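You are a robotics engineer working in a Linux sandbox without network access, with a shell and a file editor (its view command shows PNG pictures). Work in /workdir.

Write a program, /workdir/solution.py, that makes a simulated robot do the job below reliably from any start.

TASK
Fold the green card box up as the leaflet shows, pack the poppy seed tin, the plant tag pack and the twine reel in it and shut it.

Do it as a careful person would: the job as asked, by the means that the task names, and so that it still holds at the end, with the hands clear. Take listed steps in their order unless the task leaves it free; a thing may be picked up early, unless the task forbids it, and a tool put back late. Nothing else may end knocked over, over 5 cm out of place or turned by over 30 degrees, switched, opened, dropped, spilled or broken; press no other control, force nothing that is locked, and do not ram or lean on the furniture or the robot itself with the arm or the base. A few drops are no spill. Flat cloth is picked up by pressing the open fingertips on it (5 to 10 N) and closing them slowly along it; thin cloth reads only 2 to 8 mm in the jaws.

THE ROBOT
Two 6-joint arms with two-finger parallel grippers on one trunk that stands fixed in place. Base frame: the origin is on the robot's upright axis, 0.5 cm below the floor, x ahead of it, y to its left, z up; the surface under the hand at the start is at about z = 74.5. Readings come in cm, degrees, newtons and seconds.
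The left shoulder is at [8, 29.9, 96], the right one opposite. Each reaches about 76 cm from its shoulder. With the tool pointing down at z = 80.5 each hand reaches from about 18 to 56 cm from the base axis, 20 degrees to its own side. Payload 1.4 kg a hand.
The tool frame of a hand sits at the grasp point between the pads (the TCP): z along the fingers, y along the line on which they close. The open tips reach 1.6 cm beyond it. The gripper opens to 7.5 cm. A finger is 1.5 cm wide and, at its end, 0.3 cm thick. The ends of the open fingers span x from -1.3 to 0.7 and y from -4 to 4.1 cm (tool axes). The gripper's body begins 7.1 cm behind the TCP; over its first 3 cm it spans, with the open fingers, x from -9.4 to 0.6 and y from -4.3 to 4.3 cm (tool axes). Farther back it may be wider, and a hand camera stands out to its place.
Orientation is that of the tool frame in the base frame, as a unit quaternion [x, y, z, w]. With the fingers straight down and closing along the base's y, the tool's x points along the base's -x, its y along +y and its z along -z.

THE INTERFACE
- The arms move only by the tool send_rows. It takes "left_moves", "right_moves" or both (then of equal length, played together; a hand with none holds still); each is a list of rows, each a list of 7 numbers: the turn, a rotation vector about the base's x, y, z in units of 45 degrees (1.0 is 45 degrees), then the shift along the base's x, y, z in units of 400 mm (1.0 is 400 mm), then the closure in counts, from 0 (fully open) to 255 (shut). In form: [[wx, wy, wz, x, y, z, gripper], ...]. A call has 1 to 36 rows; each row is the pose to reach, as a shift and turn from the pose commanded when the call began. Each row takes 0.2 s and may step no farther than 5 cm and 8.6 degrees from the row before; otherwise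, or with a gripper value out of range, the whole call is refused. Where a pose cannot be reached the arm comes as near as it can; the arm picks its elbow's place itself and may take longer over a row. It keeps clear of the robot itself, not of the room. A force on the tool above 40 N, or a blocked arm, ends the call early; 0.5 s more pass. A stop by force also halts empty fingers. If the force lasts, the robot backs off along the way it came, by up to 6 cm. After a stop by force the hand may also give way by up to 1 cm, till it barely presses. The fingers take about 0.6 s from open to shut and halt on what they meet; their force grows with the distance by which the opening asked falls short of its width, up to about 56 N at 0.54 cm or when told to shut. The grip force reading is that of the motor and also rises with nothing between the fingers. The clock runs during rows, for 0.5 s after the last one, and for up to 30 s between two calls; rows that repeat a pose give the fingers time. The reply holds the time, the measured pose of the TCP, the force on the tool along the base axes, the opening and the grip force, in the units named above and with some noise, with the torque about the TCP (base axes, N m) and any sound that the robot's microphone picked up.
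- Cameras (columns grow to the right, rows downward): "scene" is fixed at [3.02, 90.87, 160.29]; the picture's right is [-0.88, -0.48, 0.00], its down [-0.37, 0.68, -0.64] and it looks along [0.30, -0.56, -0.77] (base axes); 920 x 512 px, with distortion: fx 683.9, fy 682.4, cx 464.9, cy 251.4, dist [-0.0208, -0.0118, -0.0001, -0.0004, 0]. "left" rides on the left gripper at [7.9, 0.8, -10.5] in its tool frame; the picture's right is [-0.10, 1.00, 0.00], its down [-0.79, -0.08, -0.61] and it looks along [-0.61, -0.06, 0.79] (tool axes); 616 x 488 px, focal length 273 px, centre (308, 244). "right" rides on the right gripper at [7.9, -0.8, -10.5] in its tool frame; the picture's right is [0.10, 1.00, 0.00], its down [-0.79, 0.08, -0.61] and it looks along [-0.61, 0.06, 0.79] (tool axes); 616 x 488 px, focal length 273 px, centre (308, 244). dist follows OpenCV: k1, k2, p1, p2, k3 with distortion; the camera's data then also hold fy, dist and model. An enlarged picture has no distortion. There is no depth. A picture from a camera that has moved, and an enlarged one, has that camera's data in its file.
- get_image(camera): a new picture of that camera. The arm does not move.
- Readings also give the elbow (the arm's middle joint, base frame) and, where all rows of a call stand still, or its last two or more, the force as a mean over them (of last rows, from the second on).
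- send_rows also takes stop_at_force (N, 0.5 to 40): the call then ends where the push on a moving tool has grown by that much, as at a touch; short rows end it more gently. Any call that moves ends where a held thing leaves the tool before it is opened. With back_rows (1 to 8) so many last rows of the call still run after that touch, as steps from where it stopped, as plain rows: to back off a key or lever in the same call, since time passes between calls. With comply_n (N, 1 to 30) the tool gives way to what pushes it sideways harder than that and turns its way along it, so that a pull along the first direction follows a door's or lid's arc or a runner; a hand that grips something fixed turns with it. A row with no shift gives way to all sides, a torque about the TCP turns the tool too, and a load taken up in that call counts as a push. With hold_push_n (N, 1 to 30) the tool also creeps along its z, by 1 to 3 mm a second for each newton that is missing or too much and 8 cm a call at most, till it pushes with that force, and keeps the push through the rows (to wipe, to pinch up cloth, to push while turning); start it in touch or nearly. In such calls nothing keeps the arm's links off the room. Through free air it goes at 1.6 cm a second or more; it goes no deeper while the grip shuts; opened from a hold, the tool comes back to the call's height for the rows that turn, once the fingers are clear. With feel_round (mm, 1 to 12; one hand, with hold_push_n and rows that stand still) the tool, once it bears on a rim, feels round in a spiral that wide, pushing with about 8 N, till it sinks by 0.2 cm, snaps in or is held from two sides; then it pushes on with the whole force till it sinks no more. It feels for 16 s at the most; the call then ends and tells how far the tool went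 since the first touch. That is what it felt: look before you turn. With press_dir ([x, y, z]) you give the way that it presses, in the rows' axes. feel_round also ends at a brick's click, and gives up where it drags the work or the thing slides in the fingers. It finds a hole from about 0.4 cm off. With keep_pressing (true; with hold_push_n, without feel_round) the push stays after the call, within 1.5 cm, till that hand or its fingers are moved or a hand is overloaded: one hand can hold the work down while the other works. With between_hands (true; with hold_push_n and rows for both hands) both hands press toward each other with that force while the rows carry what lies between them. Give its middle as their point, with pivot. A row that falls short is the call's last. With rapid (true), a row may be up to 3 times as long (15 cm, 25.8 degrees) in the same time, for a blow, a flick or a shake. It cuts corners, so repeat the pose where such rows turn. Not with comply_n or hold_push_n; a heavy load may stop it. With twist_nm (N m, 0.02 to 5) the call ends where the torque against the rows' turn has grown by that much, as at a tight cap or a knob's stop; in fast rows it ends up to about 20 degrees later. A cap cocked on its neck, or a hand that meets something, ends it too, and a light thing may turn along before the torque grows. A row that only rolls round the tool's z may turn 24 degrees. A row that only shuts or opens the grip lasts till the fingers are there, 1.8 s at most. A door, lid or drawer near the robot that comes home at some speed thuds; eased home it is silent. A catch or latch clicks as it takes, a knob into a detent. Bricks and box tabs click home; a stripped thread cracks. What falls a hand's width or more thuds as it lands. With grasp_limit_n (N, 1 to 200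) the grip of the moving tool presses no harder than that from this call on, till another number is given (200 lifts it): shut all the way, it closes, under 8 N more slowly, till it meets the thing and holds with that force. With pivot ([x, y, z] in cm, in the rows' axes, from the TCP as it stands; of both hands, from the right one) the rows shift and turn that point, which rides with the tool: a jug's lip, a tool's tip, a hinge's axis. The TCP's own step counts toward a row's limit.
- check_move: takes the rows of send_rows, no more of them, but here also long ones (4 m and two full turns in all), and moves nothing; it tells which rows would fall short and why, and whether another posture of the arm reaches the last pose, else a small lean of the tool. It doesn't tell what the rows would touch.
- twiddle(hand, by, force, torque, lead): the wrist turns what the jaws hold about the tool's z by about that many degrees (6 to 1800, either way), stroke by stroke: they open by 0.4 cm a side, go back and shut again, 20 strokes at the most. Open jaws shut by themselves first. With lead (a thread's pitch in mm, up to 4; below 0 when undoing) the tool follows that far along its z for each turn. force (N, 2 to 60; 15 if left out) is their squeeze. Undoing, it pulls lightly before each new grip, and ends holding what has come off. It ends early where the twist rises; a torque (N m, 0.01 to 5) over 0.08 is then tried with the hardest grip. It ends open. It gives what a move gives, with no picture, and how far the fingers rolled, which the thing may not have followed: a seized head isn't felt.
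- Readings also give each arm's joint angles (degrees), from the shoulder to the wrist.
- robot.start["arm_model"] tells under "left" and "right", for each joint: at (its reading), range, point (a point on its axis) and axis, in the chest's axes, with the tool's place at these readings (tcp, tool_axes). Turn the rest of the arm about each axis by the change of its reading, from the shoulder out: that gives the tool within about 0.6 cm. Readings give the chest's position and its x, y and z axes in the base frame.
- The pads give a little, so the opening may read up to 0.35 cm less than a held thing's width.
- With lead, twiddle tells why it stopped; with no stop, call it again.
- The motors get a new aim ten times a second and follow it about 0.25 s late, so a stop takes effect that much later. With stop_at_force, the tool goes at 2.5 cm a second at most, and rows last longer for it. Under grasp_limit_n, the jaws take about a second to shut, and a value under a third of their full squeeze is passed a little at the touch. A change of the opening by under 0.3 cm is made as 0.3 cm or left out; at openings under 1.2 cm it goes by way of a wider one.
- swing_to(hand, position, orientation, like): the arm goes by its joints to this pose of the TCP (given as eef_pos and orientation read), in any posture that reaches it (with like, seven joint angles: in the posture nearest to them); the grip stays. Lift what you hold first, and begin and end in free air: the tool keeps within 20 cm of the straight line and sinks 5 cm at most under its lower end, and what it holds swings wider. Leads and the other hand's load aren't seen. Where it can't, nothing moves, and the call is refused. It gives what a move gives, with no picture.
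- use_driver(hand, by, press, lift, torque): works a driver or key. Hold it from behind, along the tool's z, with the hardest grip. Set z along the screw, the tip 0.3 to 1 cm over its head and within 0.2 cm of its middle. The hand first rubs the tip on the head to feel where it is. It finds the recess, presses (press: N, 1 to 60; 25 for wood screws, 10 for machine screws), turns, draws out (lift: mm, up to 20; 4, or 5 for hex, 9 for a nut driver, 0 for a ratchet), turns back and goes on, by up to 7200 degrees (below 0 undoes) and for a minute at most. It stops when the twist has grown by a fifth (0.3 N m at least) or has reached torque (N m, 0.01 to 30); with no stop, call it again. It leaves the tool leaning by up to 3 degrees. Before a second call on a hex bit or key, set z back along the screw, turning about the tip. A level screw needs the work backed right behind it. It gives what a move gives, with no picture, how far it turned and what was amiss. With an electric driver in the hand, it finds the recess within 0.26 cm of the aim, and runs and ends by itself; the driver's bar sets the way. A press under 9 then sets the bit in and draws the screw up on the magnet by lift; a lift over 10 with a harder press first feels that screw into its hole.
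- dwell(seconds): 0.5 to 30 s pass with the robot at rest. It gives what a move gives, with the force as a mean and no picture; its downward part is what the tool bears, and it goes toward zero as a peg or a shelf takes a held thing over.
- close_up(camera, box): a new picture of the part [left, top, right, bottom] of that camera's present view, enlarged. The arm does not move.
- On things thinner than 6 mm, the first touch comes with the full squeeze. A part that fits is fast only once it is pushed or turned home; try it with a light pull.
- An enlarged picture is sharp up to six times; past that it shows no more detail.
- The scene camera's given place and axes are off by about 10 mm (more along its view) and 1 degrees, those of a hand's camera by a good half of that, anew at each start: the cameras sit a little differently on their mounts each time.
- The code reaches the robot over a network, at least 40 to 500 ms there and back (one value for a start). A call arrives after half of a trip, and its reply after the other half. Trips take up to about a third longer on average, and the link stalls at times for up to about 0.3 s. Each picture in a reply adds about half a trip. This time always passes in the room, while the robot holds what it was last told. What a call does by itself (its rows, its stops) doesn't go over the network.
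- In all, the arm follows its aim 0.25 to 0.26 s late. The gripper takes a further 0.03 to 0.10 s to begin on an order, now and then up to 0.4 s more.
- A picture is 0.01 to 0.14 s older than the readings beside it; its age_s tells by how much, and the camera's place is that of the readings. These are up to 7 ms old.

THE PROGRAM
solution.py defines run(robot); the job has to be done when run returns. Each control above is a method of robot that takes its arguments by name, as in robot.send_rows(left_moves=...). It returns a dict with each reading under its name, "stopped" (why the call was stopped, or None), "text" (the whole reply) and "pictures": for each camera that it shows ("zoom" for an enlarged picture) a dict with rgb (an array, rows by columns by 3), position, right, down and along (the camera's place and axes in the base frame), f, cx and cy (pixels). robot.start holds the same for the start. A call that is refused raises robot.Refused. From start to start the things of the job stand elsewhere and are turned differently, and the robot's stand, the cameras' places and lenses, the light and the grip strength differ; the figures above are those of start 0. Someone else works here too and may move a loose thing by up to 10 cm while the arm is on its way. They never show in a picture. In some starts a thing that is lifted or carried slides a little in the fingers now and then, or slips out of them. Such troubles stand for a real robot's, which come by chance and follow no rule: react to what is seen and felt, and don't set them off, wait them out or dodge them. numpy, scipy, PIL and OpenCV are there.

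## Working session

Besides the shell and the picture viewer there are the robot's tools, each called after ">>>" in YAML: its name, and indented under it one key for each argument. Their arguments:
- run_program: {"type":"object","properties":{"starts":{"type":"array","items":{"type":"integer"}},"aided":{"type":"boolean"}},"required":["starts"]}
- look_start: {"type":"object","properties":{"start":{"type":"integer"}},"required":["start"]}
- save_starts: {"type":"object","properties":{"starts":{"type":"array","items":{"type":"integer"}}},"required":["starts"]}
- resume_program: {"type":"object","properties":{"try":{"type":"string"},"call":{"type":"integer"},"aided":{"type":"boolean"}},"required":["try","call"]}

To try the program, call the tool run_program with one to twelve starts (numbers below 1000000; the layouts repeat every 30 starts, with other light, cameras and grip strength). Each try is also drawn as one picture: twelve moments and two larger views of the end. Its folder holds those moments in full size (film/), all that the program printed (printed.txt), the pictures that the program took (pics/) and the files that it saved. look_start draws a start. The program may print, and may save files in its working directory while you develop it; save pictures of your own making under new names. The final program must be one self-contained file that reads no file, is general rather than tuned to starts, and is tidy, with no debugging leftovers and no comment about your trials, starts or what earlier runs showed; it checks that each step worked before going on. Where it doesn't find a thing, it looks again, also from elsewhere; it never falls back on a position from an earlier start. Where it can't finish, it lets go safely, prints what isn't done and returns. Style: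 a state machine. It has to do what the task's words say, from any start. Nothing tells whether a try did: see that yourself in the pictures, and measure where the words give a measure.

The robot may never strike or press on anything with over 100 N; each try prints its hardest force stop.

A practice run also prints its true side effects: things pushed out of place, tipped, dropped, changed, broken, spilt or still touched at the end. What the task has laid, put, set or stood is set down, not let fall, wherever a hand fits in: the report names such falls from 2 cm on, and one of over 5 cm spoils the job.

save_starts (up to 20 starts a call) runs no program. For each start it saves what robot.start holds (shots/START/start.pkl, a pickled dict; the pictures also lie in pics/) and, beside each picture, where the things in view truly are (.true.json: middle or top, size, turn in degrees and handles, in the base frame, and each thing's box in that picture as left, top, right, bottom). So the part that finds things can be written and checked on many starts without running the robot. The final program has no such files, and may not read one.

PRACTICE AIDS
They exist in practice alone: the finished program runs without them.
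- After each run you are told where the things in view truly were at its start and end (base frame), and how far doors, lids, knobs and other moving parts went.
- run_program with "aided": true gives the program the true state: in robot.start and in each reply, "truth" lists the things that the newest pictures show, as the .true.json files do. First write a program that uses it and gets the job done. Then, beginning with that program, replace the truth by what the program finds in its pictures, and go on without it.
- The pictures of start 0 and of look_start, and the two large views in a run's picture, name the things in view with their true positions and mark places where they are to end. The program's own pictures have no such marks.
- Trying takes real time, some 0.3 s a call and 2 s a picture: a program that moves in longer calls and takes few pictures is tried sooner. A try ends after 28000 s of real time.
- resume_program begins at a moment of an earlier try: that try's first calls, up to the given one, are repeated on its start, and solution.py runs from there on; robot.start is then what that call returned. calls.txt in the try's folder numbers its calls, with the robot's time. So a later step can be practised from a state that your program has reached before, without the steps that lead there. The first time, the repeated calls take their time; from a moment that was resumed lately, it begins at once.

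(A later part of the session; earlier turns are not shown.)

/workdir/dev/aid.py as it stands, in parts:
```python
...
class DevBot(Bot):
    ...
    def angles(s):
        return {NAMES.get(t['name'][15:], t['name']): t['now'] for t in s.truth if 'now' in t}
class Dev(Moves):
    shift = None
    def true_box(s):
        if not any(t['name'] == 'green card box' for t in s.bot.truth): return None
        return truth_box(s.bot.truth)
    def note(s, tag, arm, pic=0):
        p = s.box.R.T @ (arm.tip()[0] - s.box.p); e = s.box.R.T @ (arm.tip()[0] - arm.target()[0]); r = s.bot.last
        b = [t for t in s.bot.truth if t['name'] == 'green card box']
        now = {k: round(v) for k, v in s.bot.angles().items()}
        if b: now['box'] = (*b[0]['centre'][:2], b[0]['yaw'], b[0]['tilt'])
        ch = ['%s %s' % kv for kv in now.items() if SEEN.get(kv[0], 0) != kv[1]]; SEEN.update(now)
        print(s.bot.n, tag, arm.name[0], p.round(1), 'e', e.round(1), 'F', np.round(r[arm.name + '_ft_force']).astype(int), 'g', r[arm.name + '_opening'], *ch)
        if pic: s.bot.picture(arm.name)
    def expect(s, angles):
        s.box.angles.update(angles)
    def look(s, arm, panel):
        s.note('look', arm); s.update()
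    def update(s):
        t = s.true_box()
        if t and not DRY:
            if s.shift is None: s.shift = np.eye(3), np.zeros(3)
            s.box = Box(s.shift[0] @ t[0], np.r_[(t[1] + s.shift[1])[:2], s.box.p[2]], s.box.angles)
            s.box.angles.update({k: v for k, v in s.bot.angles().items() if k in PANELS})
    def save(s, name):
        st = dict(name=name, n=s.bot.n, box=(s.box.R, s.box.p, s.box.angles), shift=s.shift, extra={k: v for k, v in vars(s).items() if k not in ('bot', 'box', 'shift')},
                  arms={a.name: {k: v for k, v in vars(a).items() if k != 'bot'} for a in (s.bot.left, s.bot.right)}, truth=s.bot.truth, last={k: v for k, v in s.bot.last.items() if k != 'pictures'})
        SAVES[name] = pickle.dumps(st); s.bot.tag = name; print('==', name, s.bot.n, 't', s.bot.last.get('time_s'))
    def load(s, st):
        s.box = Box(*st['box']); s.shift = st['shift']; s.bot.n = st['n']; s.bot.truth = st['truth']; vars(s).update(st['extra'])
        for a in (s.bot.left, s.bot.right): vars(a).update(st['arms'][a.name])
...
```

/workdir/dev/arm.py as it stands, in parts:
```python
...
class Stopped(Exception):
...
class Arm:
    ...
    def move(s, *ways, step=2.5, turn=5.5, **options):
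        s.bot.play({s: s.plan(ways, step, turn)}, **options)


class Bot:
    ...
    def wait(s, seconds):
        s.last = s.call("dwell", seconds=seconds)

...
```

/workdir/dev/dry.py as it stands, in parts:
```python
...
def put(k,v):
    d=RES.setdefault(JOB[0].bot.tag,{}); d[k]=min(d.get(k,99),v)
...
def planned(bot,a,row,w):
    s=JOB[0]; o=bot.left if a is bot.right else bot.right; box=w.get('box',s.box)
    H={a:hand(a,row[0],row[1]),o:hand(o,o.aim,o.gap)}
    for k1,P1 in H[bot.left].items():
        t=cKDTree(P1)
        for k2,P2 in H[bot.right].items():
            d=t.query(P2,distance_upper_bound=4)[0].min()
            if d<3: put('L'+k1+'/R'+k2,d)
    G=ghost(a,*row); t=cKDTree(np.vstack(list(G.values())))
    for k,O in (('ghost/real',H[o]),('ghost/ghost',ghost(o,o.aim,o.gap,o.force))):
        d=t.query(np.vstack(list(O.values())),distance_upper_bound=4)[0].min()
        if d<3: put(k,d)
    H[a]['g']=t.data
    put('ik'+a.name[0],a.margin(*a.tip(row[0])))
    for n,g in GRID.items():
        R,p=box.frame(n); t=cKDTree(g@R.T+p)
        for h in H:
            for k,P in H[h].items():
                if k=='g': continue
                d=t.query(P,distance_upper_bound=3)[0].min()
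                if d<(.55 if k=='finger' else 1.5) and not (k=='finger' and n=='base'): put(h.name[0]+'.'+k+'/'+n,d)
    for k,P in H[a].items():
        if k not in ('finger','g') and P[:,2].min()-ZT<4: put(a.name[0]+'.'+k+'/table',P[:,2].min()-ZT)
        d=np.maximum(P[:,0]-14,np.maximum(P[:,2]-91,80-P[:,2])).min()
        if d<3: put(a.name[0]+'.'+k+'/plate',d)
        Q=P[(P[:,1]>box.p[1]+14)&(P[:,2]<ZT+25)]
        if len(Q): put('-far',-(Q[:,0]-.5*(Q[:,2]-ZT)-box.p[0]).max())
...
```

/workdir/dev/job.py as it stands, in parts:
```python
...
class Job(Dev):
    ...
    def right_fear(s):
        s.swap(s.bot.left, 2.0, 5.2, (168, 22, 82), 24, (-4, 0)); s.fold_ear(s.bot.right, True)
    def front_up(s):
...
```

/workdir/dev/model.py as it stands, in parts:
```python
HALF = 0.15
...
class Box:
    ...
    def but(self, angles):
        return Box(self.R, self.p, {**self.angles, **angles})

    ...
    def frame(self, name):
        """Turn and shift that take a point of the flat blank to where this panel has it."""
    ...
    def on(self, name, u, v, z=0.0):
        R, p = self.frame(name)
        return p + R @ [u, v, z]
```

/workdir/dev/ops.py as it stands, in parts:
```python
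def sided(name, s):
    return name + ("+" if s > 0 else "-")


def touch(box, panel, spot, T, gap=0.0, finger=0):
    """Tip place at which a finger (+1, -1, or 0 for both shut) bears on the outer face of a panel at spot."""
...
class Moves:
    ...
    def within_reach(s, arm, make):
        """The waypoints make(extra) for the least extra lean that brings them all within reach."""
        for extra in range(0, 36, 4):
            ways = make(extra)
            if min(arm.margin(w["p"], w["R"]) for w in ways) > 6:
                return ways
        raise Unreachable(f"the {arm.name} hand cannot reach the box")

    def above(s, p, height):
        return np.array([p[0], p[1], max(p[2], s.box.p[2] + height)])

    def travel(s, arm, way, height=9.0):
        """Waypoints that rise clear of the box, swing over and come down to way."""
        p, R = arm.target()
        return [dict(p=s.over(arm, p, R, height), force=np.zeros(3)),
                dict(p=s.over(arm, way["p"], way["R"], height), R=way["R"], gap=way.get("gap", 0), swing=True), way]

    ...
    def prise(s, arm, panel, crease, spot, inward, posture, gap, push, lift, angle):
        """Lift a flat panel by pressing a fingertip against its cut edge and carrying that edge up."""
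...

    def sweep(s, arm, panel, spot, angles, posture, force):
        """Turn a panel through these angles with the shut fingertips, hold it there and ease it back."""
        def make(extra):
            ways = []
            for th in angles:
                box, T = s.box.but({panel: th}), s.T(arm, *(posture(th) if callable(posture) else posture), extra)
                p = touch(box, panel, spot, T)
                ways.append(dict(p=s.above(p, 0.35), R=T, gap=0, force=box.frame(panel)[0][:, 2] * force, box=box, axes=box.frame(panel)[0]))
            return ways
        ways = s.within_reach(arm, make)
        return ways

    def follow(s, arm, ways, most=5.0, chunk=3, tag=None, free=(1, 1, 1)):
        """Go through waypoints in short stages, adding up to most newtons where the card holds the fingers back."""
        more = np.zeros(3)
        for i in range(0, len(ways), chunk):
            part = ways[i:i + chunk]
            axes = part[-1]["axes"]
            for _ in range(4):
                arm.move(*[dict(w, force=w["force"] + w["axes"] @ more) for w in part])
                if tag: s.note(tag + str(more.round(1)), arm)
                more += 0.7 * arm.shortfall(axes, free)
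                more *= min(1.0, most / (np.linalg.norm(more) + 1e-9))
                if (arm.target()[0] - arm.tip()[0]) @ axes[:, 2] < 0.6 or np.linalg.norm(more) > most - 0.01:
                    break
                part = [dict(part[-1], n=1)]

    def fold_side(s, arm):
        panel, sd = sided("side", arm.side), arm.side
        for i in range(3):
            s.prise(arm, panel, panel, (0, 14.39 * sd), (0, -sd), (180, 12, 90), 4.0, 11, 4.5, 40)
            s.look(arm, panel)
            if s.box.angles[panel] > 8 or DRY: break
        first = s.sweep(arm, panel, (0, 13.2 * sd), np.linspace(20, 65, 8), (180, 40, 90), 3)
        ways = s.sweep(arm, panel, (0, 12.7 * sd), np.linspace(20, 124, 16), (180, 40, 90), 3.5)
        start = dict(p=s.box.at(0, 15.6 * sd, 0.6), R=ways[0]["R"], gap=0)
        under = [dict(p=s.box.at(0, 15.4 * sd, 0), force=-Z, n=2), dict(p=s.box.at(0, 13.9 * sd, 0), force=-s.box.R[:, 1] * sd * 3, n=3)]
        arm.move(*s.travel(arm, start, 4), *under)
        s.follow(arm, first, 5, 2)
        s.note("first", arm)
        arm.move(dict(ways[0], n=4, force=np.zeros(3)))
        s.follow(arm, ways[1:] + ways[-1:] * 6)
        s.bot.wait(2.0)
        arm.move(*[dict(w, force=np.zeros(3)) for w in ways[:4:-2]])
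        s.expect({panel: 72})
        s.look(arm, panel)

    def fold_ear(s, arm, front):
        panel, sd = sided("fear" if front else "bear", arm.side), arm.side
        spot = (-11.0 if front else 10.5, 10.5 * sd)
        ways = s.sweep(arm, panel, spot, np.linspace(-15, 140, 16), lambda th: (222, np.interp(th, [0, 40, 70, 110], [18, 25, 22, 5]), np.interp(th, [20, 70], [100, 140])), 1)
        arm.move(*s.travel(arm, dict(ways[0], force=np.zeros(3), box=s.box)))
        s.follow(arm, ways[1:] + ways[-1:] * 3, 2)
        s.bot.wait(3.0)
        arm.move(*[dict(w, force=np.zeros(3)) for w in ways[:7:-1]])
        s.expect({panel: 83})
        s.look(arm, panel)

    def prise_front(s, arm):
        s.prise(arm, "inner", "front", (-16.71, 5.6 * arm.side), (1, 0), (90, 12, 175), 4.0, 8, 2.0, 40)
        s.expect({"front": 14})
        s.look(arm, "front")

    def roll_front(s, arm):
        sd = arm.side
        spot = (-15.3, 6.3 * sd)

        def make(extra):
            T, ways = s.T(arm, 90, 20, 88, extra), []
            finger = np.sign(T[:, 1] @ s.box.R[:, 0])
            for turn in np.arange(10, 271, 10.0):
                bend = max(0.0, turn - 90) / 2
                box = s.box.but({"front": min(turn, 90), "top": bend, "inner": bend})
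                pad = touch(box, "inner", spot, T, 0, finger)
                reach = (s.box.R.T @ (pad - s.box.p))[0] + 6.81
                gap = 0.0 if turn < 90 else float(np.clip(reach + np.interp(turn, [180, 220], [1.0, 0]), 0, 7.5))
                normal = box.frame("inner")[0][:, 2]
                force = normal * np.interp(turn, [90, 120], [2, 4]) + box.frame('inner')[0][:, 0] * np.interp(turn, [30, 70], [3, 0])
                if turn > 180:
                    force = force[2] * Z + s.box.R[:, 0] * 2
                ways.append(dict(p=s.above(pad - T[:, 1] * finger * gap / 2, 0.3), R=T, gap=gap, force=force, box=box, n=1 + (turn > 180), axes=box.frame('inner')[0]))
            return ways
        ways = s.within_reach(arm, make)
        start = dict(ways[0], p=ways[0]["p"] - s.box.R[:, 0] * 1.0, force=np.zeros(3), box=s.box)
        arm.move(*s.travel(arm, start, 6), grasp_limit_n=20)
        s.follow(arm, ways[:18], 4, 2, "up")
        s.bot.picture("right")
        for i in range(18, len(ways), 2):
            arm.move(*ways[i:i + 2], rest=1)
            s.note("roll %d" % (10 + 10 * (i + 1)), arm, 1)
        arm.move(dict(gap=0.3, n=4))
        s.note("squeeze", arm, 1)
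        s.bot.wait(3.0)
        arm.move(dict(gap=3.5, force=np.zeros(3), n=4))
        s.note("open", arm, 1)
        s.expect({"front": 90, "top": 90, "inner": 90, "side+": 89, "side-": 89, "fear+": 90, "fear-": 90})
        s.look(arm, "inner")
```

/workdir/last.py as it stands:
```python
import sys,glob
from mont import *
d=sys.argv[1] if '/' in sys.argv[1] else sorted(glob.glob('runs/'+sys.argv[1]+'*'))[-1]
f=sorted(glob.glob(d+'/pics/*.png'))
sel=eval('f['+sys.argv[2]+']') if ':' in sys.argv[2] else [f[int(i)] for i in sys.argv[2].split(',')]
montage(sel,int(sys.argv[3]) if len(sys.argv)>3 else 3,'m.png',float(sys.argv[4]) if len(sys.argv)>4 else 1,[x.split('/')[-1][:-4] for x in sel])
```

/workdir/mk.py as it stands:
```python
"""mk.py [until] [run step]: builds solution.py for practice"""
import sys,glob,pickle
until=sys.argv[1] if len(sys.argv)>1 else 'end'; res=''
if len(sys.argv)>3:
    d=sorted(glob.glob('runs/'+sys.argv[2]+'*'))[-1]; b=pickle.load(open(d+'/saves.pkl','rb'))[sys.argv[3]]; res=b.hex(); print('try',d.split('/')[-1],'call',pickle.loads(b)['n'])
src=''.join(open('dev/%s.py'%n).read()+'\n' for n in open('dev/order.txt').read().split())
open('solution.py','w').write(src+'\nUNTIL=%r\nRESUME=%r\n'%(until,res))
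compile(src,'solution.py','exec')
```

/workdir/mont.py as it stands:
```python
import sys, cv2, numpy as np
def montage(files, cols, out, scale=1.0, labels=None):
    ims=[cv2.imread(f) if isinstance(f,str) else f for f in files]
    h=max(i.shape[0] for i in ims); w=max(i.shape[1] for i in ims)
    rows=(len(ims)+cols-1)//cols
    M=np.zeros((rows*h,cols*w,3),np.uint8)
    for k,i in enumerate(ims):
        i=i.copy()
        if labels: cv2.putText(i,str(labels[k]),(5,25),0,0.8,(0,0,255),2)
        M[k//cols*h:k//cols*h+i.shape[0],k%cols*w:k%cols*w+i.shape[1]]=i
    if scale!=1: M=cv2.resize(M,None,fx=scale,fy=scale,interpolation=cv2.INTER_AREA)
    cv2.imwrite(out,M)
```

>>> resume_program:
  try: "028_start21"
  call: 96
  aided: true

```text
start 21: the program ran to its end; ended at 249 s after 57 calls; force stops 0; side effects: swap box is still touched; picture: runs/029_start21/film.png
truly, at the start (base frame, cm): green card box middle [43.7, 16.5, 74.0], turned -91.0 degrees; poppy seed tin middle [30.1, -10.3, 75.3], turned -90.0 degrees; green card box inside top [43.9, 16.5, 74.2], turned -91.0 degrees; plant tag pack middle [38.7, -10.3, 75.1], turned -86.0 degrees; twine reel middle [47.2, -10.2, 75.2], turned -90.0 degrees; green card box wall top middle [32.0, 16.7, 74.0], turned to -0.0 degrees (shut 90.0, open 0.0); green card box inner wall middle [29.4, 16.7, 74.0], turned to 0.0 degrees (shut 90.0, open 0.0); green card box front wall middle [34.7, 16.7, 74.0], turned to -0.0 degrees (shut 90.0, open 0.0); green card box right front ear middle [34.3, 4.7, 74.0], turned to -0.0 degrees (shut 90.0, open 0.0); green card box right side middle [43.6, 4.5, 74.0], turned to 0.0 degrees (shut 90.0, open 0.0); green card box left front ear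 middle [34.7, 28.7, 74.0], turned to -0.0 degrees (shut 90.0, open 0.0); goods tray middle [38.7, -10.3, 74.4], turned -90.0 degrees; green card box left side middle [43.9, 28.6, 74.0], turned to 0.0 degrees (shut 90.0, open 0.0); green card box back wall middle [52.8, 16.4, 74.0], turned to -0.0 degrees (shut 90.0, open 0.0); green card box right back ear middle [52.6, 4.4, 74.0], turned to 0.0 degrees (shut 90.0, open 0.0); green card box left back ear middle [52.9, 28.4, 74.0], turned to 0.0 degrees (shut 90.0, open 0.0)
truly, at the end (base frame, cm): green card box middle [40.6, 12.9, 74.0], turned -87.0 degrees; poppy seed tin middle [30.1, -10.3, 75.3], turned -90.0 degrees; green card box inside top [40.8, 12.9, 74.2], turned -87.0 degrees; plant tag pack middle [38.7, -10.3, 75.1], turned -86.0 degrees; twine reel middle [47.2, -10.2, 75.2], turned -90.0 degrees; green card box left side middle [40.1, 23.3, 76.3], turned to 71.1 degrees (shut 90.0, open 0.0); green card box left back ear middle [49.0, 23.8, 76.2], turned to 0.0 degrees (shut 90.0, open 0.0); green card box left front ear middle [34.1, 20.2, 77.2], turned to 94.7 degrees (shut 90.0, open 0.0); green card box back wall middle [49.6, 13.4, 74.0], turned to 0.0 degrees (shut 90.0, open 0.0); green card box front wall middle [32.7, 12.5, 76.0], turned to 56.4 degrees (shut 90.0, open 0.0); green card box wall top middle [31.4, 12.4, 78.3], turned to 34.8 degrees (shut 90.0, open 0.0); green card box inner wall middle [31.5, 12.4, 80.9], turned to 1.3 degrees (shut 90.0, open 0.0); goods tray middle [38.7, -10.3, 74.4], turned -90.0 degrees; green card box right front ear middle [34.5, 4.9, 77.2], turned to 84.5 degrees (shut 90.0, open 0.0); green card box right side middle [41.2, 2.5, 76.3], turned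 to 71.5 degrees (shut 90.0, open 0.0); green card box lid middle [58.1, 13.9, 74.0], turned to -0.0 degrees (shut 90.0, open 0.0)
truly, parts that move: green card box wall top turns from 90 (shut) to 0 (open) degrees: -0 at the start, -0 to 62.5 on the way, 34.8 at the end; green card box inner wall turns from 90 (shut) to 0 (open) degrees: 0 at the start, -1.3 to 14.4 on the way, 1.3 at the end; green card box front wall turns from 90 (shut) to 0 (open) degrees: -0 at the start, -0 to 98.3 on the way, 56.4 at the end; green card box right front ear turns from 90 (shut) to 0 (open) degrees: -0 at the start, -0 to 145.3 on the way, 84.5 at the end; green card box right side turns from 90 (shut) to 0 (open) degrees: 0 at the start, 0 to 124.3 on the way, 71.5 at the end; green card box left front ear turns from 90 (shut) to 0 (open) degrees: -0 at the start, -0 to 162.4 on the way, 94.7 at the end; green card box left side turns from 90 (shut) to 0 (open) degrees: 0 at the start, 0 to 124.1 on the way, 71.1 at the end; green card box back wall turns from 90 (shut) to 0 (open) degrees: -0 at the start, -0 to -0 on the way, 0 at the end
-5.9   0.8] e [-0.1 -0.3  0.4] F [-11  -3   3] g 4.18
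118 prise r [-8.2 -5.7  7.3] e [ 4.1 -0.1  0.6] F [ 0 -1 -2] g 4.09 top 15 inner -1 box (40.7, 12.9, -87.0, 0)
120 look r [-13.8  -5.3   6.4] e [ 0.5  0.3 -0.2] F [ 2  4 -1] g 4.09
== front_roll 120 t 212.0
122 up[0. 0. 0.] r [-17.2  -6.6   0.4] e [ 1.1 -0.3  0.1] F [ 0  2 -2] g 0.0 inner 0 top 14
123 up[-1.   0.5 -0.6] r [-16.4  -6.7   2.5] e [-0.8 -0.4 -0.2] F [-4 -1  0] g 0.0 inner 4 top 24 front 5
124 up[-0.5  0.7 -0.2] r [-16.4  -6.7   2.6] e [-0.7 -0.4 -0.1] F [-4 -1 -1] g 0.0 top 25
125 up[ 0.3  1.  -0. ] r [-13.2  -6.7   6.1] e [-0.7 -0.4 -0.6] F [-5 -4  0] g 0.0 inner 12 top 43 front 20 side- 71
126 up[-0.3  1.   0.8] r [-13.   -6.7   6.2] e [-0.5 -0.4 -0.4] F [-5 -4  0] g 0.0 front 22
127 up[-0.6  1.1  1.3] r [-12.8  -6.7   6.4] e [-0.3 -0.4 -0.2] F [-4 -5  0] g 0.0 front 23
128 up[-0.6  1.3  1.6] r [-7.4 -5.   9.8] e [1.8 1.3 1.4] F [-5 -2  1] g 0.0 inner 9 top 38 front 64
129 up[1.  0.9 0.3] r [-5.7 -4.9  9.4] e [1.4 1.4 0.7] F [-5 -4  1] g 1.3 inner 8 fear- 86 front 80 box (40.6, 12.9, -87.0, 0)
130 up[ 1.3 -0.1 -0.7] r [-5.6 -5.3  9. ] e [0.9 1.  0.6] F [-4 -2  2] g 2.57 fear- 94 top 37 front 86
131 up[ 1.9 -0.8 -1.1] r [-6.3 -6.3  7.4] e [-0.3  0.  -0.4] F [-5 -3  4] g 3.65 side+ 72 fear- 107 inner 7 top 36 fear+ 108 front 95 side- 72
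132 up[ 1.3 -1.  -1.5] r [-6.4 -6.4  7. ] e [-0.8 -0.1  0.3] F [-5 -3  5] g 4.43 fear- 112 inner 9 top 40 fear+ 112 front 96
133 up[ 0.9 -0.8 -0.3] r [-6.1 -6.3  6.3] e [-0.7 -0.   0.8] F [-1  0 10] g 4.91 fear- 124 side+ 73 top 50 fear+ 124 inner 12 front 98 side- 73
134 up[-0.2 -0.3  1.9] r [-6.  -6.3  6.3] e [-0.7  0.   0.7] F [-2 -2 12] g 4.9 fear- 125 top 52 fear+ 125
136 roll 200 r [-5.5 -6.4  5.9] e [-0.4 -0.1  1.6] F [-5 -3 14] g 4.21 fear- 130 side+ 75 top 55 fear+ 128 side- 74
138 roll 220 r [-5.1 -6.4  5.8] e [-0.  -0.1  2.7] F [-6 -4 16] g 3.55 fear- 131 fear+ 130 top 56
140 roll 240 r [-4.7 -6.2  5.6] e [0.7 0.1 3.5] F [-3 -4 18] g 2.5 fear- 133 side+ 76 fear+ 132 top 58 side- 75
142 roll 260 r [-4.4 -6.1  5.7] e [1.6 0.2 4.1] F [-2 -3 17] g 1.75 fear- 134 fear+ 133 top 59 side- 76
144 roll 280 r [-4.  -6.   5.7] e [2.3 0.3 4.2] F [-1 -3 13] g 0.94 fear+ 134 top 60
146 squeeze r [-3.7 -5.9  5.7] e [2.6 0.4 4.2] F [-1 -3 13] g 0.31 fear- 135 side+ 77 inner 11 side- 77 top 61
149 open r [-5.2 -5.9  5.5] e [1.1 0.4 4.1] F [-2 -3 14] g 3.46 fear- 136 top 62 fear+ 136
150 look r [-5.2 -5.9  5.5] e [1.1 0.4 4.1] F [-2 -3 14] g 3.46
== end 153 t 248.8
```

```bash
cd /workdir && python3 last.py 029 -10,-8,-4,-2 2 0.8
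```

```text
(no output)
```

View /workdir/m.png

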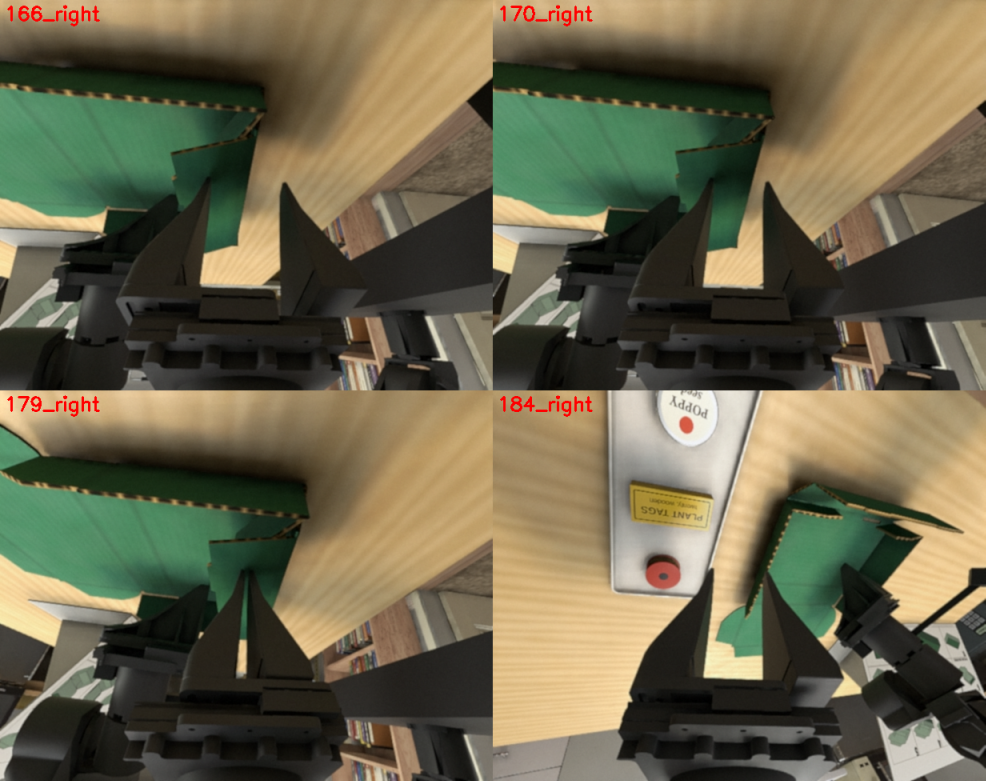

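```bash
cd /workdir && python3 - <<'E'
s=open('dev/ops.py').read()
s=s.replace("np.linspace(20, 124, 16)","np.linspace(20, 142, 19)").replace("s.expect({panel: 72})","s.expect({panel: 82})").replace("""ways[-1:] * 6)
        s.bot.wait(2.0)""","""ways[-1:] * 6)
        s.bot.wait(4.0)""")
s=s.replace("np.linspace(-15, 140, 16)","np.linspace(-15, 105, 13)").replace("ways[:7:-1]])\n        s.expect({panel: 83})","ways[:5:-1]])\n        s.expect({panel: 65})")
s=s.replace("p = touch(box, panel, spot, T)","p = touch(box, face or panel, spot(th) if callable(spot) else spot, T)").replace("angles, posture, force):","angles, posture, force, face=None):")
s=s.replace('''4.0, 8, 2.0, 40)
        s.expect({"front": 14})
        s.look(arm, "front")
''','''4.0, 7, 2.5, 28)
        s.expect({"top": 14})
        s.look(arm, "front")
        ways = s.sweep(arm, "front", lambda th: (-14.8, arm.side * np.interp(th, [0, 60], [8.5, 7.0])), np.linspace(s.box.angles["front"], 95, 15), (215, 40, 90), 2, "inner")
        start = dict(ways[0], p=ways[0]["p"] + s.box.R[:, 1] * arm.side * 2, force=np.zeros(3))
        arm.move(*s.travel(arm, start, 6))
        s.follow(arm, ways, 3, 3, "up")
        s.bot.wait(2.0)
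        arm.move(*[dict(w, force=np.zeros(3)) for w in ways[:5:-2]])
        s.expect({"front": 52})
        s.look(arm, "front")
''')
s=s.replace("np.arange(10, 271, 10.0)","np.arange(50, 271, 10.0)").replace(" + box.frame('inner')[0][:, 0] * np.interp(turn, [30, 70], [3, 0])","").replace("ways[:18], 4, 2,","ways[:14], 4, 4,").replace("range(18, len","range(14, len").replace("(10 + 10 * (i + 1))","(50 + 10 * (i + 1))")
s=s.replace('''bend = max(0.0, turn - 90) / 2
                box = s.box.but({"front": min(turn, 90), "top": bend, "inner": bend})''','''bend = max(0.0, turn - 90)
                top = min(0.9 * bend, 90)
                box = s.box.but({"front": min(turn, 90), "top": top, "inner": bend - top})''')
open('dev/ops.py','w').write(s)
E
python3 mk.py end 028 right_side; python3 dev/dry.py 40.5 13 0 front_up
```

```text
try 028_start21 call 26
front_up ikr 27.1 r.cam/plate 0.1 r.g/plate 0.1 r.arm/plate 1.6 r.finger/inner 0.1 r.body/table 1.3
front_roll ikr 31.7 r.cam/plate 0.5 r.g/plate 0.5 r.finger/inner 0.0 r.finger/fear- 0.1 r.finger/front 0.0 r.finger/top 0.1 l.finger/side+ 0.3
time 232
```

>>> resume_program:
  try: "028_start21"
  call: 26
  aided: true

```text
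start 21: the program ran to its end; ended at 263 s after 127 calls; force stops 0; side effects: swap box is still touched; picture: runs/030_start21/film.png
truly, at the start (base frame, cm): green card box middle [43.7, 16.5, 74.0], turned -91.0 degrees; poppy seed tin middle [30.1, -10.3, 75.3], turned -90.0 degrees; green card box inside top [43.9, 16.5, 74.2], turned -91.0 degrees; plant tag pack middle [38.7, -10.3, 75.1], turned -86.0 degrees; twine reel middle [47.2, -10.2, 75.2], turned -90.0 degrees; green card box wall top middle [32.0, 16.7, 74.0], turned to -0.0 degrees (shut 90.0, open 0.0); green card box inner wall middle [29.4, 16.7, 74.0], turned to 0.0 degrees (shut 90.0, open 0.0); green card box front wall middle [34.7, 16.7, 74.0], turned to -0.0 degrees (shut 90.0, open 0.0); green card box right front ear middle [34.3, 4.7, 74.0], turned to -0.0 degrees (shut 90.0, open 0.0); green card box right side middle [43.6, 4.5, 74.0], turned to 0.0 degrees (shut 90.0, open 0.0); green card box left front ear middle [34.7, 28.7, 74.0], turned to -0.0 degrees (shut 90.0, open 0.0); goods tray middle [38.7, -10.3, 74.4], turned -90.0 degrees; green card box left side middle [43.9, 28.6, 74.0], turned to 0.0 degrees (shut 90.0, open 0.0); green card box back wall middle [52.8, 16.4, 74.0], turned to -0.0 degrees (shut 90.0, open 0.0); green card box right back ear middle [52.6, 4.4, 74.0], turned to 0.0 degrees (shut 90.0, open 0.0); green card box left back ear middle [52.9, 28.4, 74.0], turned to 0.0 degrees (shut 90.0, open 0.0)
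truly, at the end (base frame, cm): green card box middle [40.6, 13.0, 74.0], turned -87.0 degrees; poppy seed tin middle [30.6, -10.3, 75.3], turned -83.0 degrees; green card box inside top [40.7, 13.0, 74.2], turned -87.0 degrees; plant tag pack middle [38.7, -10.3, 75.1], turned -86.0 degrees; twine reel middle [47.2, -10.2, 75.2], turned -90.0 degrees; green card box left side middle [40.1, 23.0, 76.4], turned to 80.9 degrees (shut 90.0, open 0.0); green card box left back ear middle [49.0, 23.4, 76.3], turned to -0.7 degrees (shut 90.0, open 0.0); green card box back wall middle [49.6, 13.4, 74.0], turned to 0.0 degrees (shut 90.0, open 0.0); green card box left front ear middle [32.5, 20.1, 76.8], turned to 61.6 degrees (shut 90.0, open 0.0); green card box front wall middle [31.5, 12.5, 74.1], turned to 0.5 degrees (shut 90.0, open 0.0); green card box wall top middle [28.9, 12.4, 74.1], turned to -0.4 degrees (shut 90.0, open 0.0); goods tray middle [38.7, -10.3, 74.4], turned -90.0 degrees; green card box right side middle [41.1, 2.7, 76.3], turned to 75.5 degrees (shut 90.0, open 0.0); green card box lid middle [58.1, 13.8, 74.0], turned to -0.0 degrees (shut 90.0, open 0.0); green card box left lid wing middle [57.8, 24.8, 74.0], turned to 0.0 degrees (shut 90.0, open 0.0); green card box right front ear middle [32.1, 3.7, 76.7], turned to 28.1 degrees (shut 90.0, open 0.0)
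truly, parts that move: green card box wall top turns from 90 (shut) to 0 (open) degrees: -0 at the start, -0.4 to 10.6 on the way, -0.4 at the end; green card box inner wall turns from 90 (shut) to 0 (open) degrees: 0 at the start, -0.4 to 9.8 on the way, -0.4 at the end; green card box front wall turns from 90 (shut) to 0 (open) degrees: -0 at the start, -0 to 8.7 on the way, 0.5 at the end; green card box right front ear turns from 90 (shut) to 0 (open) degrees: -0 at the start, -8.2 to 52.6 on the way, 28.1 at the end; green card box right side turns from 90 (shut) to 0 (open) degrees: 0 at the start, 0 to 138.4 on the way, 75.5 at the end; green card box left front ear turns from 90 (shut) to 0 (open) degrees: -0 at the start, -7.4 to 107.6 on the way, 61.6 at the end; green card box left side turns from 90 (shut) to 0 (open) degrees: 0 at the start, 0 to 138 on the way, 80.9 at the end; green card box back wall turns from 90 (shut) to 0 (open) degrees: -0 at the start, -0 to -0 on the way, 0 at the end
-10   1] g 0.0 side- 44
59 look r [ -0.5 -11.7   1.7] e [-0.5 -0.2 -0.7] F [ 3  2 -1] g 0.0 side- 81 bear- -1 fear- -1 box (40.6, 12.9, -88.0, 0)
== left_side 59 t 98.8
67 bite l [-0.2 11.9  0.5] e [-0.2 -0.3  0.2] F [ 0 12  8] g 4.09
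71 prise l [-0.2 11.1  3.2] e [-0.2 -0.1 -0. ] F [-1 13  2] g 4.1 side+ 34
73 look l [-0.2 13.   3.3] e [-0.2 -0.2  0.1] F [ 0  0 -1] g 4.0 side+ 14
78 first l [-0.1 11.8  3. ] e [-0.1  0.2 -0.1] F [2 6 0] g 0.0 side+ 56
89 look l [-0.1 11.4  2.4] e [-0.1 -0.1 -0. ] F [-3 -1  0] g 0.0 side+ 81 bear+ -1 fear+ -1 box (40.6, 13.0, -88.0, 0)
== left_fear 89 t 151.5
98 look l [-9.9  7.1  1. ] e [ 0.1  0.2 -0.3] F [-2 -1  1] g 0.0 fear+ 62
== right_fear 98 t 167.5
112 look r [-10.3  -7.6   0.6] e [-0.4 -0.7 -0.7] F [ 2  2 -2] g 0.0 fear- 34
== front_up 112 t 196.4
116 bite r [-14.6  -5.9   0.7] e [-0.2 -0.3  0.4] F [-10  -5   2] g 4.16 fear- 28 side- 77 box (40.6, 13.0, -87.0, 0)
119 prise r [-9.1 -5.9  5.9] e [ 4.3 -0.3  0.9] F [ 0  0 -2] g 4.09 side- 76 box (40.7, 13.0, -87.0, 0)
121 look r [-14.8  -5.6   4.6] e [ 0.6  0.  -0.3] F [ 2  4 -1] g 4.09
123 up[0. 0. 0.] r [-14.6  -7.8   1.4] e [0.6 0.4 1. ] F [ 1 -1  1] g 0.0 box (40.6, 13.0, -87.0, 0)
124 up[ 0.3  1.6 -2.5] r [-14.5  -7.    2.7] e [0.5 0.6 0.7] F [ 0  0 -2] g 0.0
125 up[ 0.4  1.  -2.8] r [-14.   -6.9   4.9] e [-0.2  0.2  0. ] F [-1  2 -2] g 0.0
126 up[ 0.2  0.3 -2.4] r [-11.5  -6.9   6.9] e [-0.2  0.1 -0.2] F [-1  0 -2] g 0.0
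127 up[-0.5 -0.6 -2.1] r [-7.9 -7.1  8.3] e [ 0.2 -0.1  0. ] F [-4 -2  2] g 0.0
129 look r [-15.4  -8.3   2.5] e [-0.7 -0.8 -0.6] F [ 1 -1  2] g 0.0
== front_roll 129 t 230.9
131 up[0. 0. 0.] r [-7.3 -5.8  8.9] e [1.9 0.5 0.6] F [-3 -4  0] g 0.0
132 up[-0.  -0.1 -1.6] r [-5.4 -6.7  8.1] e [ 1.  -0.4 -0.3] F [-3 -4 -1] g 2.65
133 up[-0.2  0.1 -3. ] r [-5.3 -6.4  6.3] e [ 0.2 -0.1 -0.2] F [-3 -2  0] g 4.68
134 up[-0.1  0.1 -3.6] r [-5.5 -6.6  4.8] e [-0.2 -0.3 -0.3] F [-2 -1  1] g 4.99
136 roll 200 r [-4.5 -6.7  2.9] e [ 0.6 -0.4 -1. ] F [0 1 2] g 4.37
138 roll 220 r [-4.4 -6.7  2.2] e [ 0.7 -0.4 -0.7] F [0 0 2] g 3.49
140 roll 240 r [-4.4 -6.4  1.7] e [ 1.1 -0.1 -0.3] F [ 0 -1  1] g 2.59
142 roll 260 r [-4.8 -6.6  1.1] e [ 1.2 -0.3 -0.4] F [ 3  3 -1] g 1.57
144 roll 280 r [-4.8 -6.4  1.4] e [ 1.5 -0.1 -0. ] F [ 4  2 -2] g 0.94
146 squeeze r [-4.7 -6.3  1.4] e [ 1.6 -0.  -0. ] F [ 1  1 -2] g 0.25
149 open r [-5.8 -6.5  1.2] e [ 0.6 -0.1 -0.2] F [ 2  2 -2] g 3.55
150 look r [-5.8 -6.5  1.2] e [ 0.6 -0.1 -0.2] F [ 2  2 -2] g 3.55
== end 153 t 262.4
```

```bash
cd /workdir && python3 - <<'E'
s=open('dev/ops.py').read()
a=s.index("    def sweep(s"); b=s.index("    def follow")
s=s[:a]+'''    def sweep(s, arm, panel, spot, states, posture, force, gap=0.0):
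        """Waypoints at which a fingertip bears on spot while the box goes through these states (crease angles)."""
        states = [st if isinstance(st, dict) else {panel: st} for st in states]

        def make(extra):
            ways = []
            for state in states:
                box, th = s.box.but(state), state.get(panel)
                T, axes = s.T(arm, *(posture(th) if callable(posture) else posture), extra), box.frame(panel)[0]
                p = touch(box, panel, spot(th) if callable(spot) else spot, T, gap, -np.sign(gap * T[:, 1] @ axes[:, 2]))
                ways.append(dict(p=s.above(p, 0.35), R=T, gap=gap, force=axes[:, 2] * force, box=box, axes=axes))
            return ways
        return s.within_reach(arm, make)

'''+s[b:]
a=s.index("    def fold_ear(s"); b=s.index("    def roll_front")
s=s[:a]+'''    def fold_ear(s, arm, front):
        panel, sd = sided("fear" if front else "bear", arm.side), arm.side
        spot = lambda th: (-11.0 if front else 10.5, sd * np.interp(th, [0, 70], [10.5, 11.5]))
        posture = lambda th: (np.interp(th, [0, 45], [180, 222]), np.interp(th, [30, 75, 105], [12, 20, 10]), np.interp(th, [0, 70], [90, 155]))
        ways = s.sweep(arm, panel, spot, np.linspace(-15, 115, 14), posture, 0.7, 3.0)
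        arm.move(*s.travel(arm, dict(ways[0], force=np.zeros(3), box=s.box)))
        s.follow(arm, ways[1:] + ways[-1:] * 2, 2, 3, "f")
        s.bot.wait(2.0)
        arm.move(*[dict(w, force=np.zeros(3)) for w in ways[:6:-1]])
        s.expect({panel: 68})
        s.look(arm, panel)

    def prise_front(s, arm):
        s.prise(arm, "inner", "top", (-16.71, 5.5 * arm.side), (1, 0), (90, 12, 175), 4.0, 12, 3.5, 36)
        s.expect({"top": 14})
        s.look(arm, "front")

        def make(extra):
            T, ways = s.T(arm, 90, 15, 150, extra), []
            pad = -T[:, 1] * 2 * np.sign(T[:, 1] @ s.box.R[:, 0])
            for front, top, inner in [(0, s.box.angles["top"], 0), (3, 20, 4)] + [(th, 28, 8) for th in range(8, 60, 8)]:
                box = s.box.but({"front": front, "top": top, "inner": inner})
                edge = box.on("inner", -16.71, 5.5 * arm.side, -HALF)
                axes = s.box.but({"front": front + (top + inner) / 2}).frame("front")[0]
                ways.append(dict(p=s.above(edge + T[:, 2], 0) - pad, R=T, gap=4.0, force=axes @ [3, 0, 2], box=box, axes=axes))
            return ways
        ways = s.within_reach(arm, make)
        arm.move(dict(ways[0], p=ways[0]["p"] - s.box.R[:, 0], force=np.zeros(3), n=4), dict(ways[0], force=s.box.R[:, 0] * 2, n=3))
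        s.follow(arm, ways[1:], 3, 2, "up", (0, 1, 1))
        arm.move(dict(ways[3], p=ways[3]["p"] - s.box.R[:, 0], force=np.zeros(3), n=4))
        s.expect({"front": 26})
        s.look(arm, "front")

'''+s[b:]
s=s.replace("np.arange(50, 271, 10.0)","np.arange(40, 271, 10.0)").replace("ways[:14], 4, 4,","ways[:15], 4, 3,").replace("range(14, len","range(15, len").replace("(50 + 10 * (i + 1))","(40 + 10 * (i + 1))")
s=s.replace('''bend = max(0.0, turn - 90)
                top = min(0.9 * bend, 90)
                box = s.box.but({"front": min(turn, 90), "top": top, "inner": bend - top})''','''bend = max(np.interp(turn, [40, 70], [14, 25]), turn - 92)
                top = min(0.85 * bend, 90)
                box = s.box.but({"front": turn - bend, "top": top, "inner": bend - top})''').replace("spot = (-15.3, 6.3 * sd)","spot = (-15.0, 6.0 * sd)")
open('dev/ops.py','w').write(s)
s=open('dev/aid.py').read()
s=s.replace("        s.box.angles.update(angles)\n","        s.box.angles.update(angles); s.want = angles\n").replace("s.note('look', arm); s.update()\n","""s.note('look', arm); s.update(); want, s.want = s.want, {}
        if any(abs(s.box.angles[k] - v) > min(22, .6 * v + 1) for k, v in want.items()): raise Stopped(str(want))
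""").replace("    shift = None\n","    shift = None; want = {}\n")
open('dev/aid.py','w').write(s)
s=open('dev/dry.py').read()
s=s.replace("        Q=P[(P[:,1]>","""        Q=P[(P[:,1]<box.p[1]-18.5)&(P[:,1]>box.p[1]-29)]
        if len(Q) and k!='g' and Q[:,2].min()<ZT+4.5: put(a.name[0]+'.'+k+'/goods',Q[:,2].min()-ZT-2.4)
        Q=P[(P[:,1]>""")
open('dev/dry.py','w').write(s)
E
python3 mk.py end 030 left_fear; python3 dev/dry.py 40.5 13 0 right_side
```

```text
try 030_start21 call 89
right_side ikl 24.9 -far 0.0 ikr 28.4 r.finger/side- 0.0 r.finger/goods -0.3 r.body/goods 1.6
left_side ikr 31.7 ikl 24.9 -far -8.6 r.body/side- 0.8 l.finger/side+ 0.0
left_fear ikl 32.4 r.body/side- 0.8 -far -6.1 l.finger/fear+ 0.2
right_fear ikl 24.9 r.body/side- 0.8 -far -6.4 ikr 24.8 r.finger/fear- 0.2
front_up ikr 25.5 r.cam/plate 1.0 r.g/plate 1.0 r.arm/plate 1.3 r.finger/inner 0.0
front_roll ikr 31.7 r.finger/inner 0.1 r.arm/plate 2.7 r.g/plate 2.7 r.finger/fear- 0.0 r.finger/front 0.2 r.finger/top 0.3 l.finger/side+ 0.3
time 224
```

>>> resume_program:
  try: "030_start21"
  call: 89
  aided: true

```text
start 21: the program ran to its end; ended at 214 s after 32 calls; force stops 0; side effects: swap box is still touched; picture: runs/031_start21/film.png
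truly, at the start (base frame, cm): green card box middle [43.7, 16.5, 74.0], turned -91.0 degrees; poppy seed tin middle [30.1, -10.3, 75.3], turned -90.0 degrees; green card box inside top [43.9, 16.5, 74.2], turned -91.0 degrees; plant tag pack middle [38.7, -10.3, 75.1], turned -86.0 degrees; twine reel middle [47.2, -10.2, 75.2], turned -90.0 degrees; green card box wall top middle [32.0, 16.7, 74.0], turned to -0.0 degrees (shut 90.0, open 0.0); green card box inner wall middle [29.4, 16.7, 74.0], turned to 0.0 degrees (shut 90.0, open 0.0); green card box front wall middle [34.7, 16.7, 74.0], turned to -0.0 degrees (shut 90.0, open 0.0); green card box right front ear middle [34.3, 4.7, 74.0], turned to -0.0 degrees (shut 90.0, open 0.0); green card box right side middle [43.6, 4.5, 74.0], turned to 0.0 degrees (shut 90.0, open 0.0); green card box left front ear middle [34.7, 28.7, 74.0], turned to -0.0 degrees (shut 90.0, open 0.0); goods tray middle [38.7, -10.3, 74.4], turned -90.0 degrees; green card box left side middle [43.9, 28.6, 74.0], turned to 0.0 degrees (shut 90.0, open 0.0); green card box back wall middle [52.8, 16.4, 74.0], turned to -0.0 degrees (shut 90.0, open 0.0); green card box right back ear middle [52.6, 4.4, 74.0], turned to 0.0 degrees (shut 90.0, open 0.0); green card box left back ear middle [52.9, 28.4, 74.0], turned to 0.0 degrees (shut 90.0, open 0.0)
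truly, at the end (base frame, cm): green card box middle [41.7, 12.9, 74.0], turned -82.0 degrees; poppy seed tin middle [30.1, -10.3, 75.3], turned -90.0 degrees; green card box inside top [41.9, 12.9, 74.2], turned -82.0 degrees; plant tag pack middle [38.7, -10.3, 75.1], turned -86.0 degrees; twine reel middle [47.2, -10.2, 75.2], turned -90.0 degrees; green card box left side middle [40.3, 22.8, 76.4], turned to 80.9 degrees (shut 90.0, open 0.0); green card box inner wall middle [27.5, 10.9, 74.1], turned to 0.7 degrees (shut 90.0, open 0.0); green card box wall top middle [30.1, 11.3, 74.0], turned to 0.6 degrees (shut 90.0, open 0.0); green card box left back ear middle [49.2, 24.1, 76.3], turned to -0.7 degrees (shut 90.0, open 0.0); green card box back wall middle [50.7, 14.2, 74.0], turned to 0.0 degrees (shut 90.0, open 0.0); green card box left front ear middle [33.6, 19.1, 76.8], turned to 72.8 degrees (shut 90.0, open 0.0); green card box front wall middle [32.8, 11.7, 74.0], turned to -0.0 degrees (shut 90.0, open 0.0); green card box right front ear middle [35.2, 4.4, 76.8], turned to 62.2 degrees (shut 90.0, open 0.0); green card box right side middle [43.1, 3.0, 76.4], turned to 81.1 degrees (shut 90.0, open 0.0); green card box lid middle [59.1, 15.4, 74.0], turned to -0.0 degrees (shut 90.0, open 0.0); green card box left lid wing middle [57.8, 26.2, 74.0], turned to 0.0 degrees (shut 90.0, open 0.0)
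truly, parts that move: green card box wall top turns from 90 (shut) to 0 (open) degrees: -0 at the start, -0 to 4.7 on the way, 0.6 at the end; green card box inner wall turns from 90 (shut) to 0 (open) degrees: 0 at the start, 0 to 4.3 on the way, 0.7 at the end; green card box front wall turns from 90 (shut) to 0 (open) degrees: -0 at the start, -0 to 3.6 on the way, -0 at the end; green card box right front ear turns from 90 (shut) to 0 (open) degrees: -0 at the start, -8.2 to 113.4 on the way, 62.2 at the end; green card box right side turns from 90 (shut) to 0 (open) degrees: 0 at the start, 0 to 138.4 on the way, 81.1 at the end; green card box left front ear turns from 90 (shut) to 0 (open) degrees: -0 at the start, -7.4 to 133.4 on the way, 72.8 at the end; green card box left side turns from 90 (shut) to 0 (open) degrees: 0 at the start, 0 to 138 on the way, 80.9 at the end; green card box back wall turns from 90 (shut) to 0 (open) degrees: -0 at the start, -0 to -0 on the way, 0 at the end
== left_fear 89 t 151.5
91 f[0. 0. 0.] l [-10.5   7.4   1.4] e [ 0.   0.1 -0.1] F [ 3  1 -2] g 3.01 fear+ 12 side- 81 bear- -1 side+ 81 fear- -1 bear+ -1 box (40.6, 13.0, -88.0, 0)
92 f[-0.1  0.3  0.1] l [-9.1  5.9  2.2] e [-0.3  0.2 -0.1] F [ 2  1 -3] g 3.01 fear+ 40 side+ 79
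93 f[-0.1  0.2  0.4] l [-7.6  4.7  2.8] e [-0.5  0.2 -0.2] F [ 1  0 -2] g 3.01 fear+ 71 side+ 80
94 f[-0.2  0.1  0.7] l [-4.1  3.9  3.1] e [ 1.4 -0.1  0.2] F [-3  2  1] g 3.01 fear+ 133 side+ 86
95 f[-0.1  0.1 -0.2] l [-4.2  4.1  3. ] e [0.5 0.1 0.1] F [-2  1  3] g 3.01
97 look l [-8.2  5.3  2.4] e [ 0.   0.1 -0.2] F [-3  0  2] g 3.01 fear+ 75 side+ 81
== right_fear 97 t 166.0
103 f[0. 0. 0.] r [-10.5  -7.5   1.2] e [ 0.  -0.1 -0.3] F [ 4  2 -1] g 3.02 fear- 11 fear+ 73
104 f[-0.1 -0.7 -0. ] r [-9. -6.  2.] e [-0.2 -0.3 -0.3] F [ 2  2 -2] g 3.02 fear- 41 side- 77
105 f[-0.2 -1.1  0.1] r [-7.9 -5.   2.3] e [-0.8 -0.5 -0.6] F [-3 -1 -2] g 3.02 fear- 66 side- 83
106 f[-0.2 -1.7  0.6] r [-7.  -4.6  2.7] e [ 0.1 -0.1 -0.2] F [-3 -2 -1] g 3.02 fear- 87 side- 84
107 f[-0.2 -2.   0.3] r [-3.8 -2.7  4.3] e [1.7 1.3 1.5] F [-4 -2  1] g 3.01 fear- 113
108 f[ 0.6 -0.3 -0.5] r [-4.3 -2.7  4. ] e [0.5 1.3 1.2] F [-3 -1  2] g 2.99 fear- 111 side- 87
110 look r [-8.8 -5.7  2.1] e [-0.5 -0.5 -0.5] F [ 2  4 -1] g 3.01 fear- 62 side- 81
== front_up 110 t 192.8
114 bite r [-14.4  -5.9   0.7] e [ 0.  -0.4  0.4] F [-14  -5   3] g 4.01 box (40.7, 13.0, -87.0, 0)
119 prise r [-12.8  -7.3   2.3] e [ 0.8 -1.8 -1. ] F [-11  -2  -2] g 4.0 inner 4 top 5 front 4 box (41.7, 12.9, -82.0, 0)
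121 look r [-14.9  -5.3   3.3] e [ 0.7  0.2 -0. ] F [ 1  3 -1] g 3.91 inner 1 top 1 front 0
FAIL front_up Stopped("{'top': 14}")
```

```bash
cd /workdir && python3 - <<'E'
s=open('dev/ops.py').read()
s=s.replace('(-16.71, 5.5 * arm.side), (1, 0), (90, 12, 175), 4.0, 12, 3.5, 36)','(-16.41, 1.5 * arm.side), (1, 0), (90, 19, 128), 4.0, 12, 3.5, 40)')
s=s.replace('T, ways = s.T(arm, 90, 15, 150, extra), []','T, ways = s.T(arm, 90, 21, 125, extra), []').replace('box.on("inner", -16.71, 5.5 * arm.side, -HALF)','box.on("inner", -16.71, 5.3 * arm.side, -HALF)')
s=s.replace('''        arm.move(dict(ways[0], p=ways[0]["p"] - s.box.R[:, 0], force=np.zeros(3), n=4), dict''','''        start = dict(ways[0], p=ways[0]["p"] - s.box.R[:, 0], force=np.zeros(3))
        arm.move(dict(start, p=start["p"] + 3 * Z), dict(start, n=3), dict''')
s=s.replace('ways[-1:] * 2, 2, 3, "f")','ways[-1:] * 2, 1, 3)')
open('dev/ops.py','w').write(s)
E
sed -i 's/2.0, 5.2, (168, 22, 82), 24, (-4, 0)/2.0, 4.0, (168, 24, 82), 27, (-7, 0)/' dev/job.py
python3 mk.py end 031 right_fear; python3 dev/dry.py 40.5 13 0 right_fear
```

```text
try 031_start21 call 97
right_fear ikl 24.9 r.body/side- 0.8 -far -2.3 ikr 24.8 r.finger/fear- 0.2
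front_up ikr 25.5 r.cam/plate 1.1 r.g/plate 1.1 ghost/ghost 2.9 r.arm/plate 1.3 r.finger/inner 0.0
front_roll ikr 31.7 r.finger/inner 0.1 r.arm/plate 2.7 r.g/plate 2.7 l.cam/inner 1.0 r.finger/fear- 0.0 r.finger/front 0.2 r.finger/top 0.3
time 225
```

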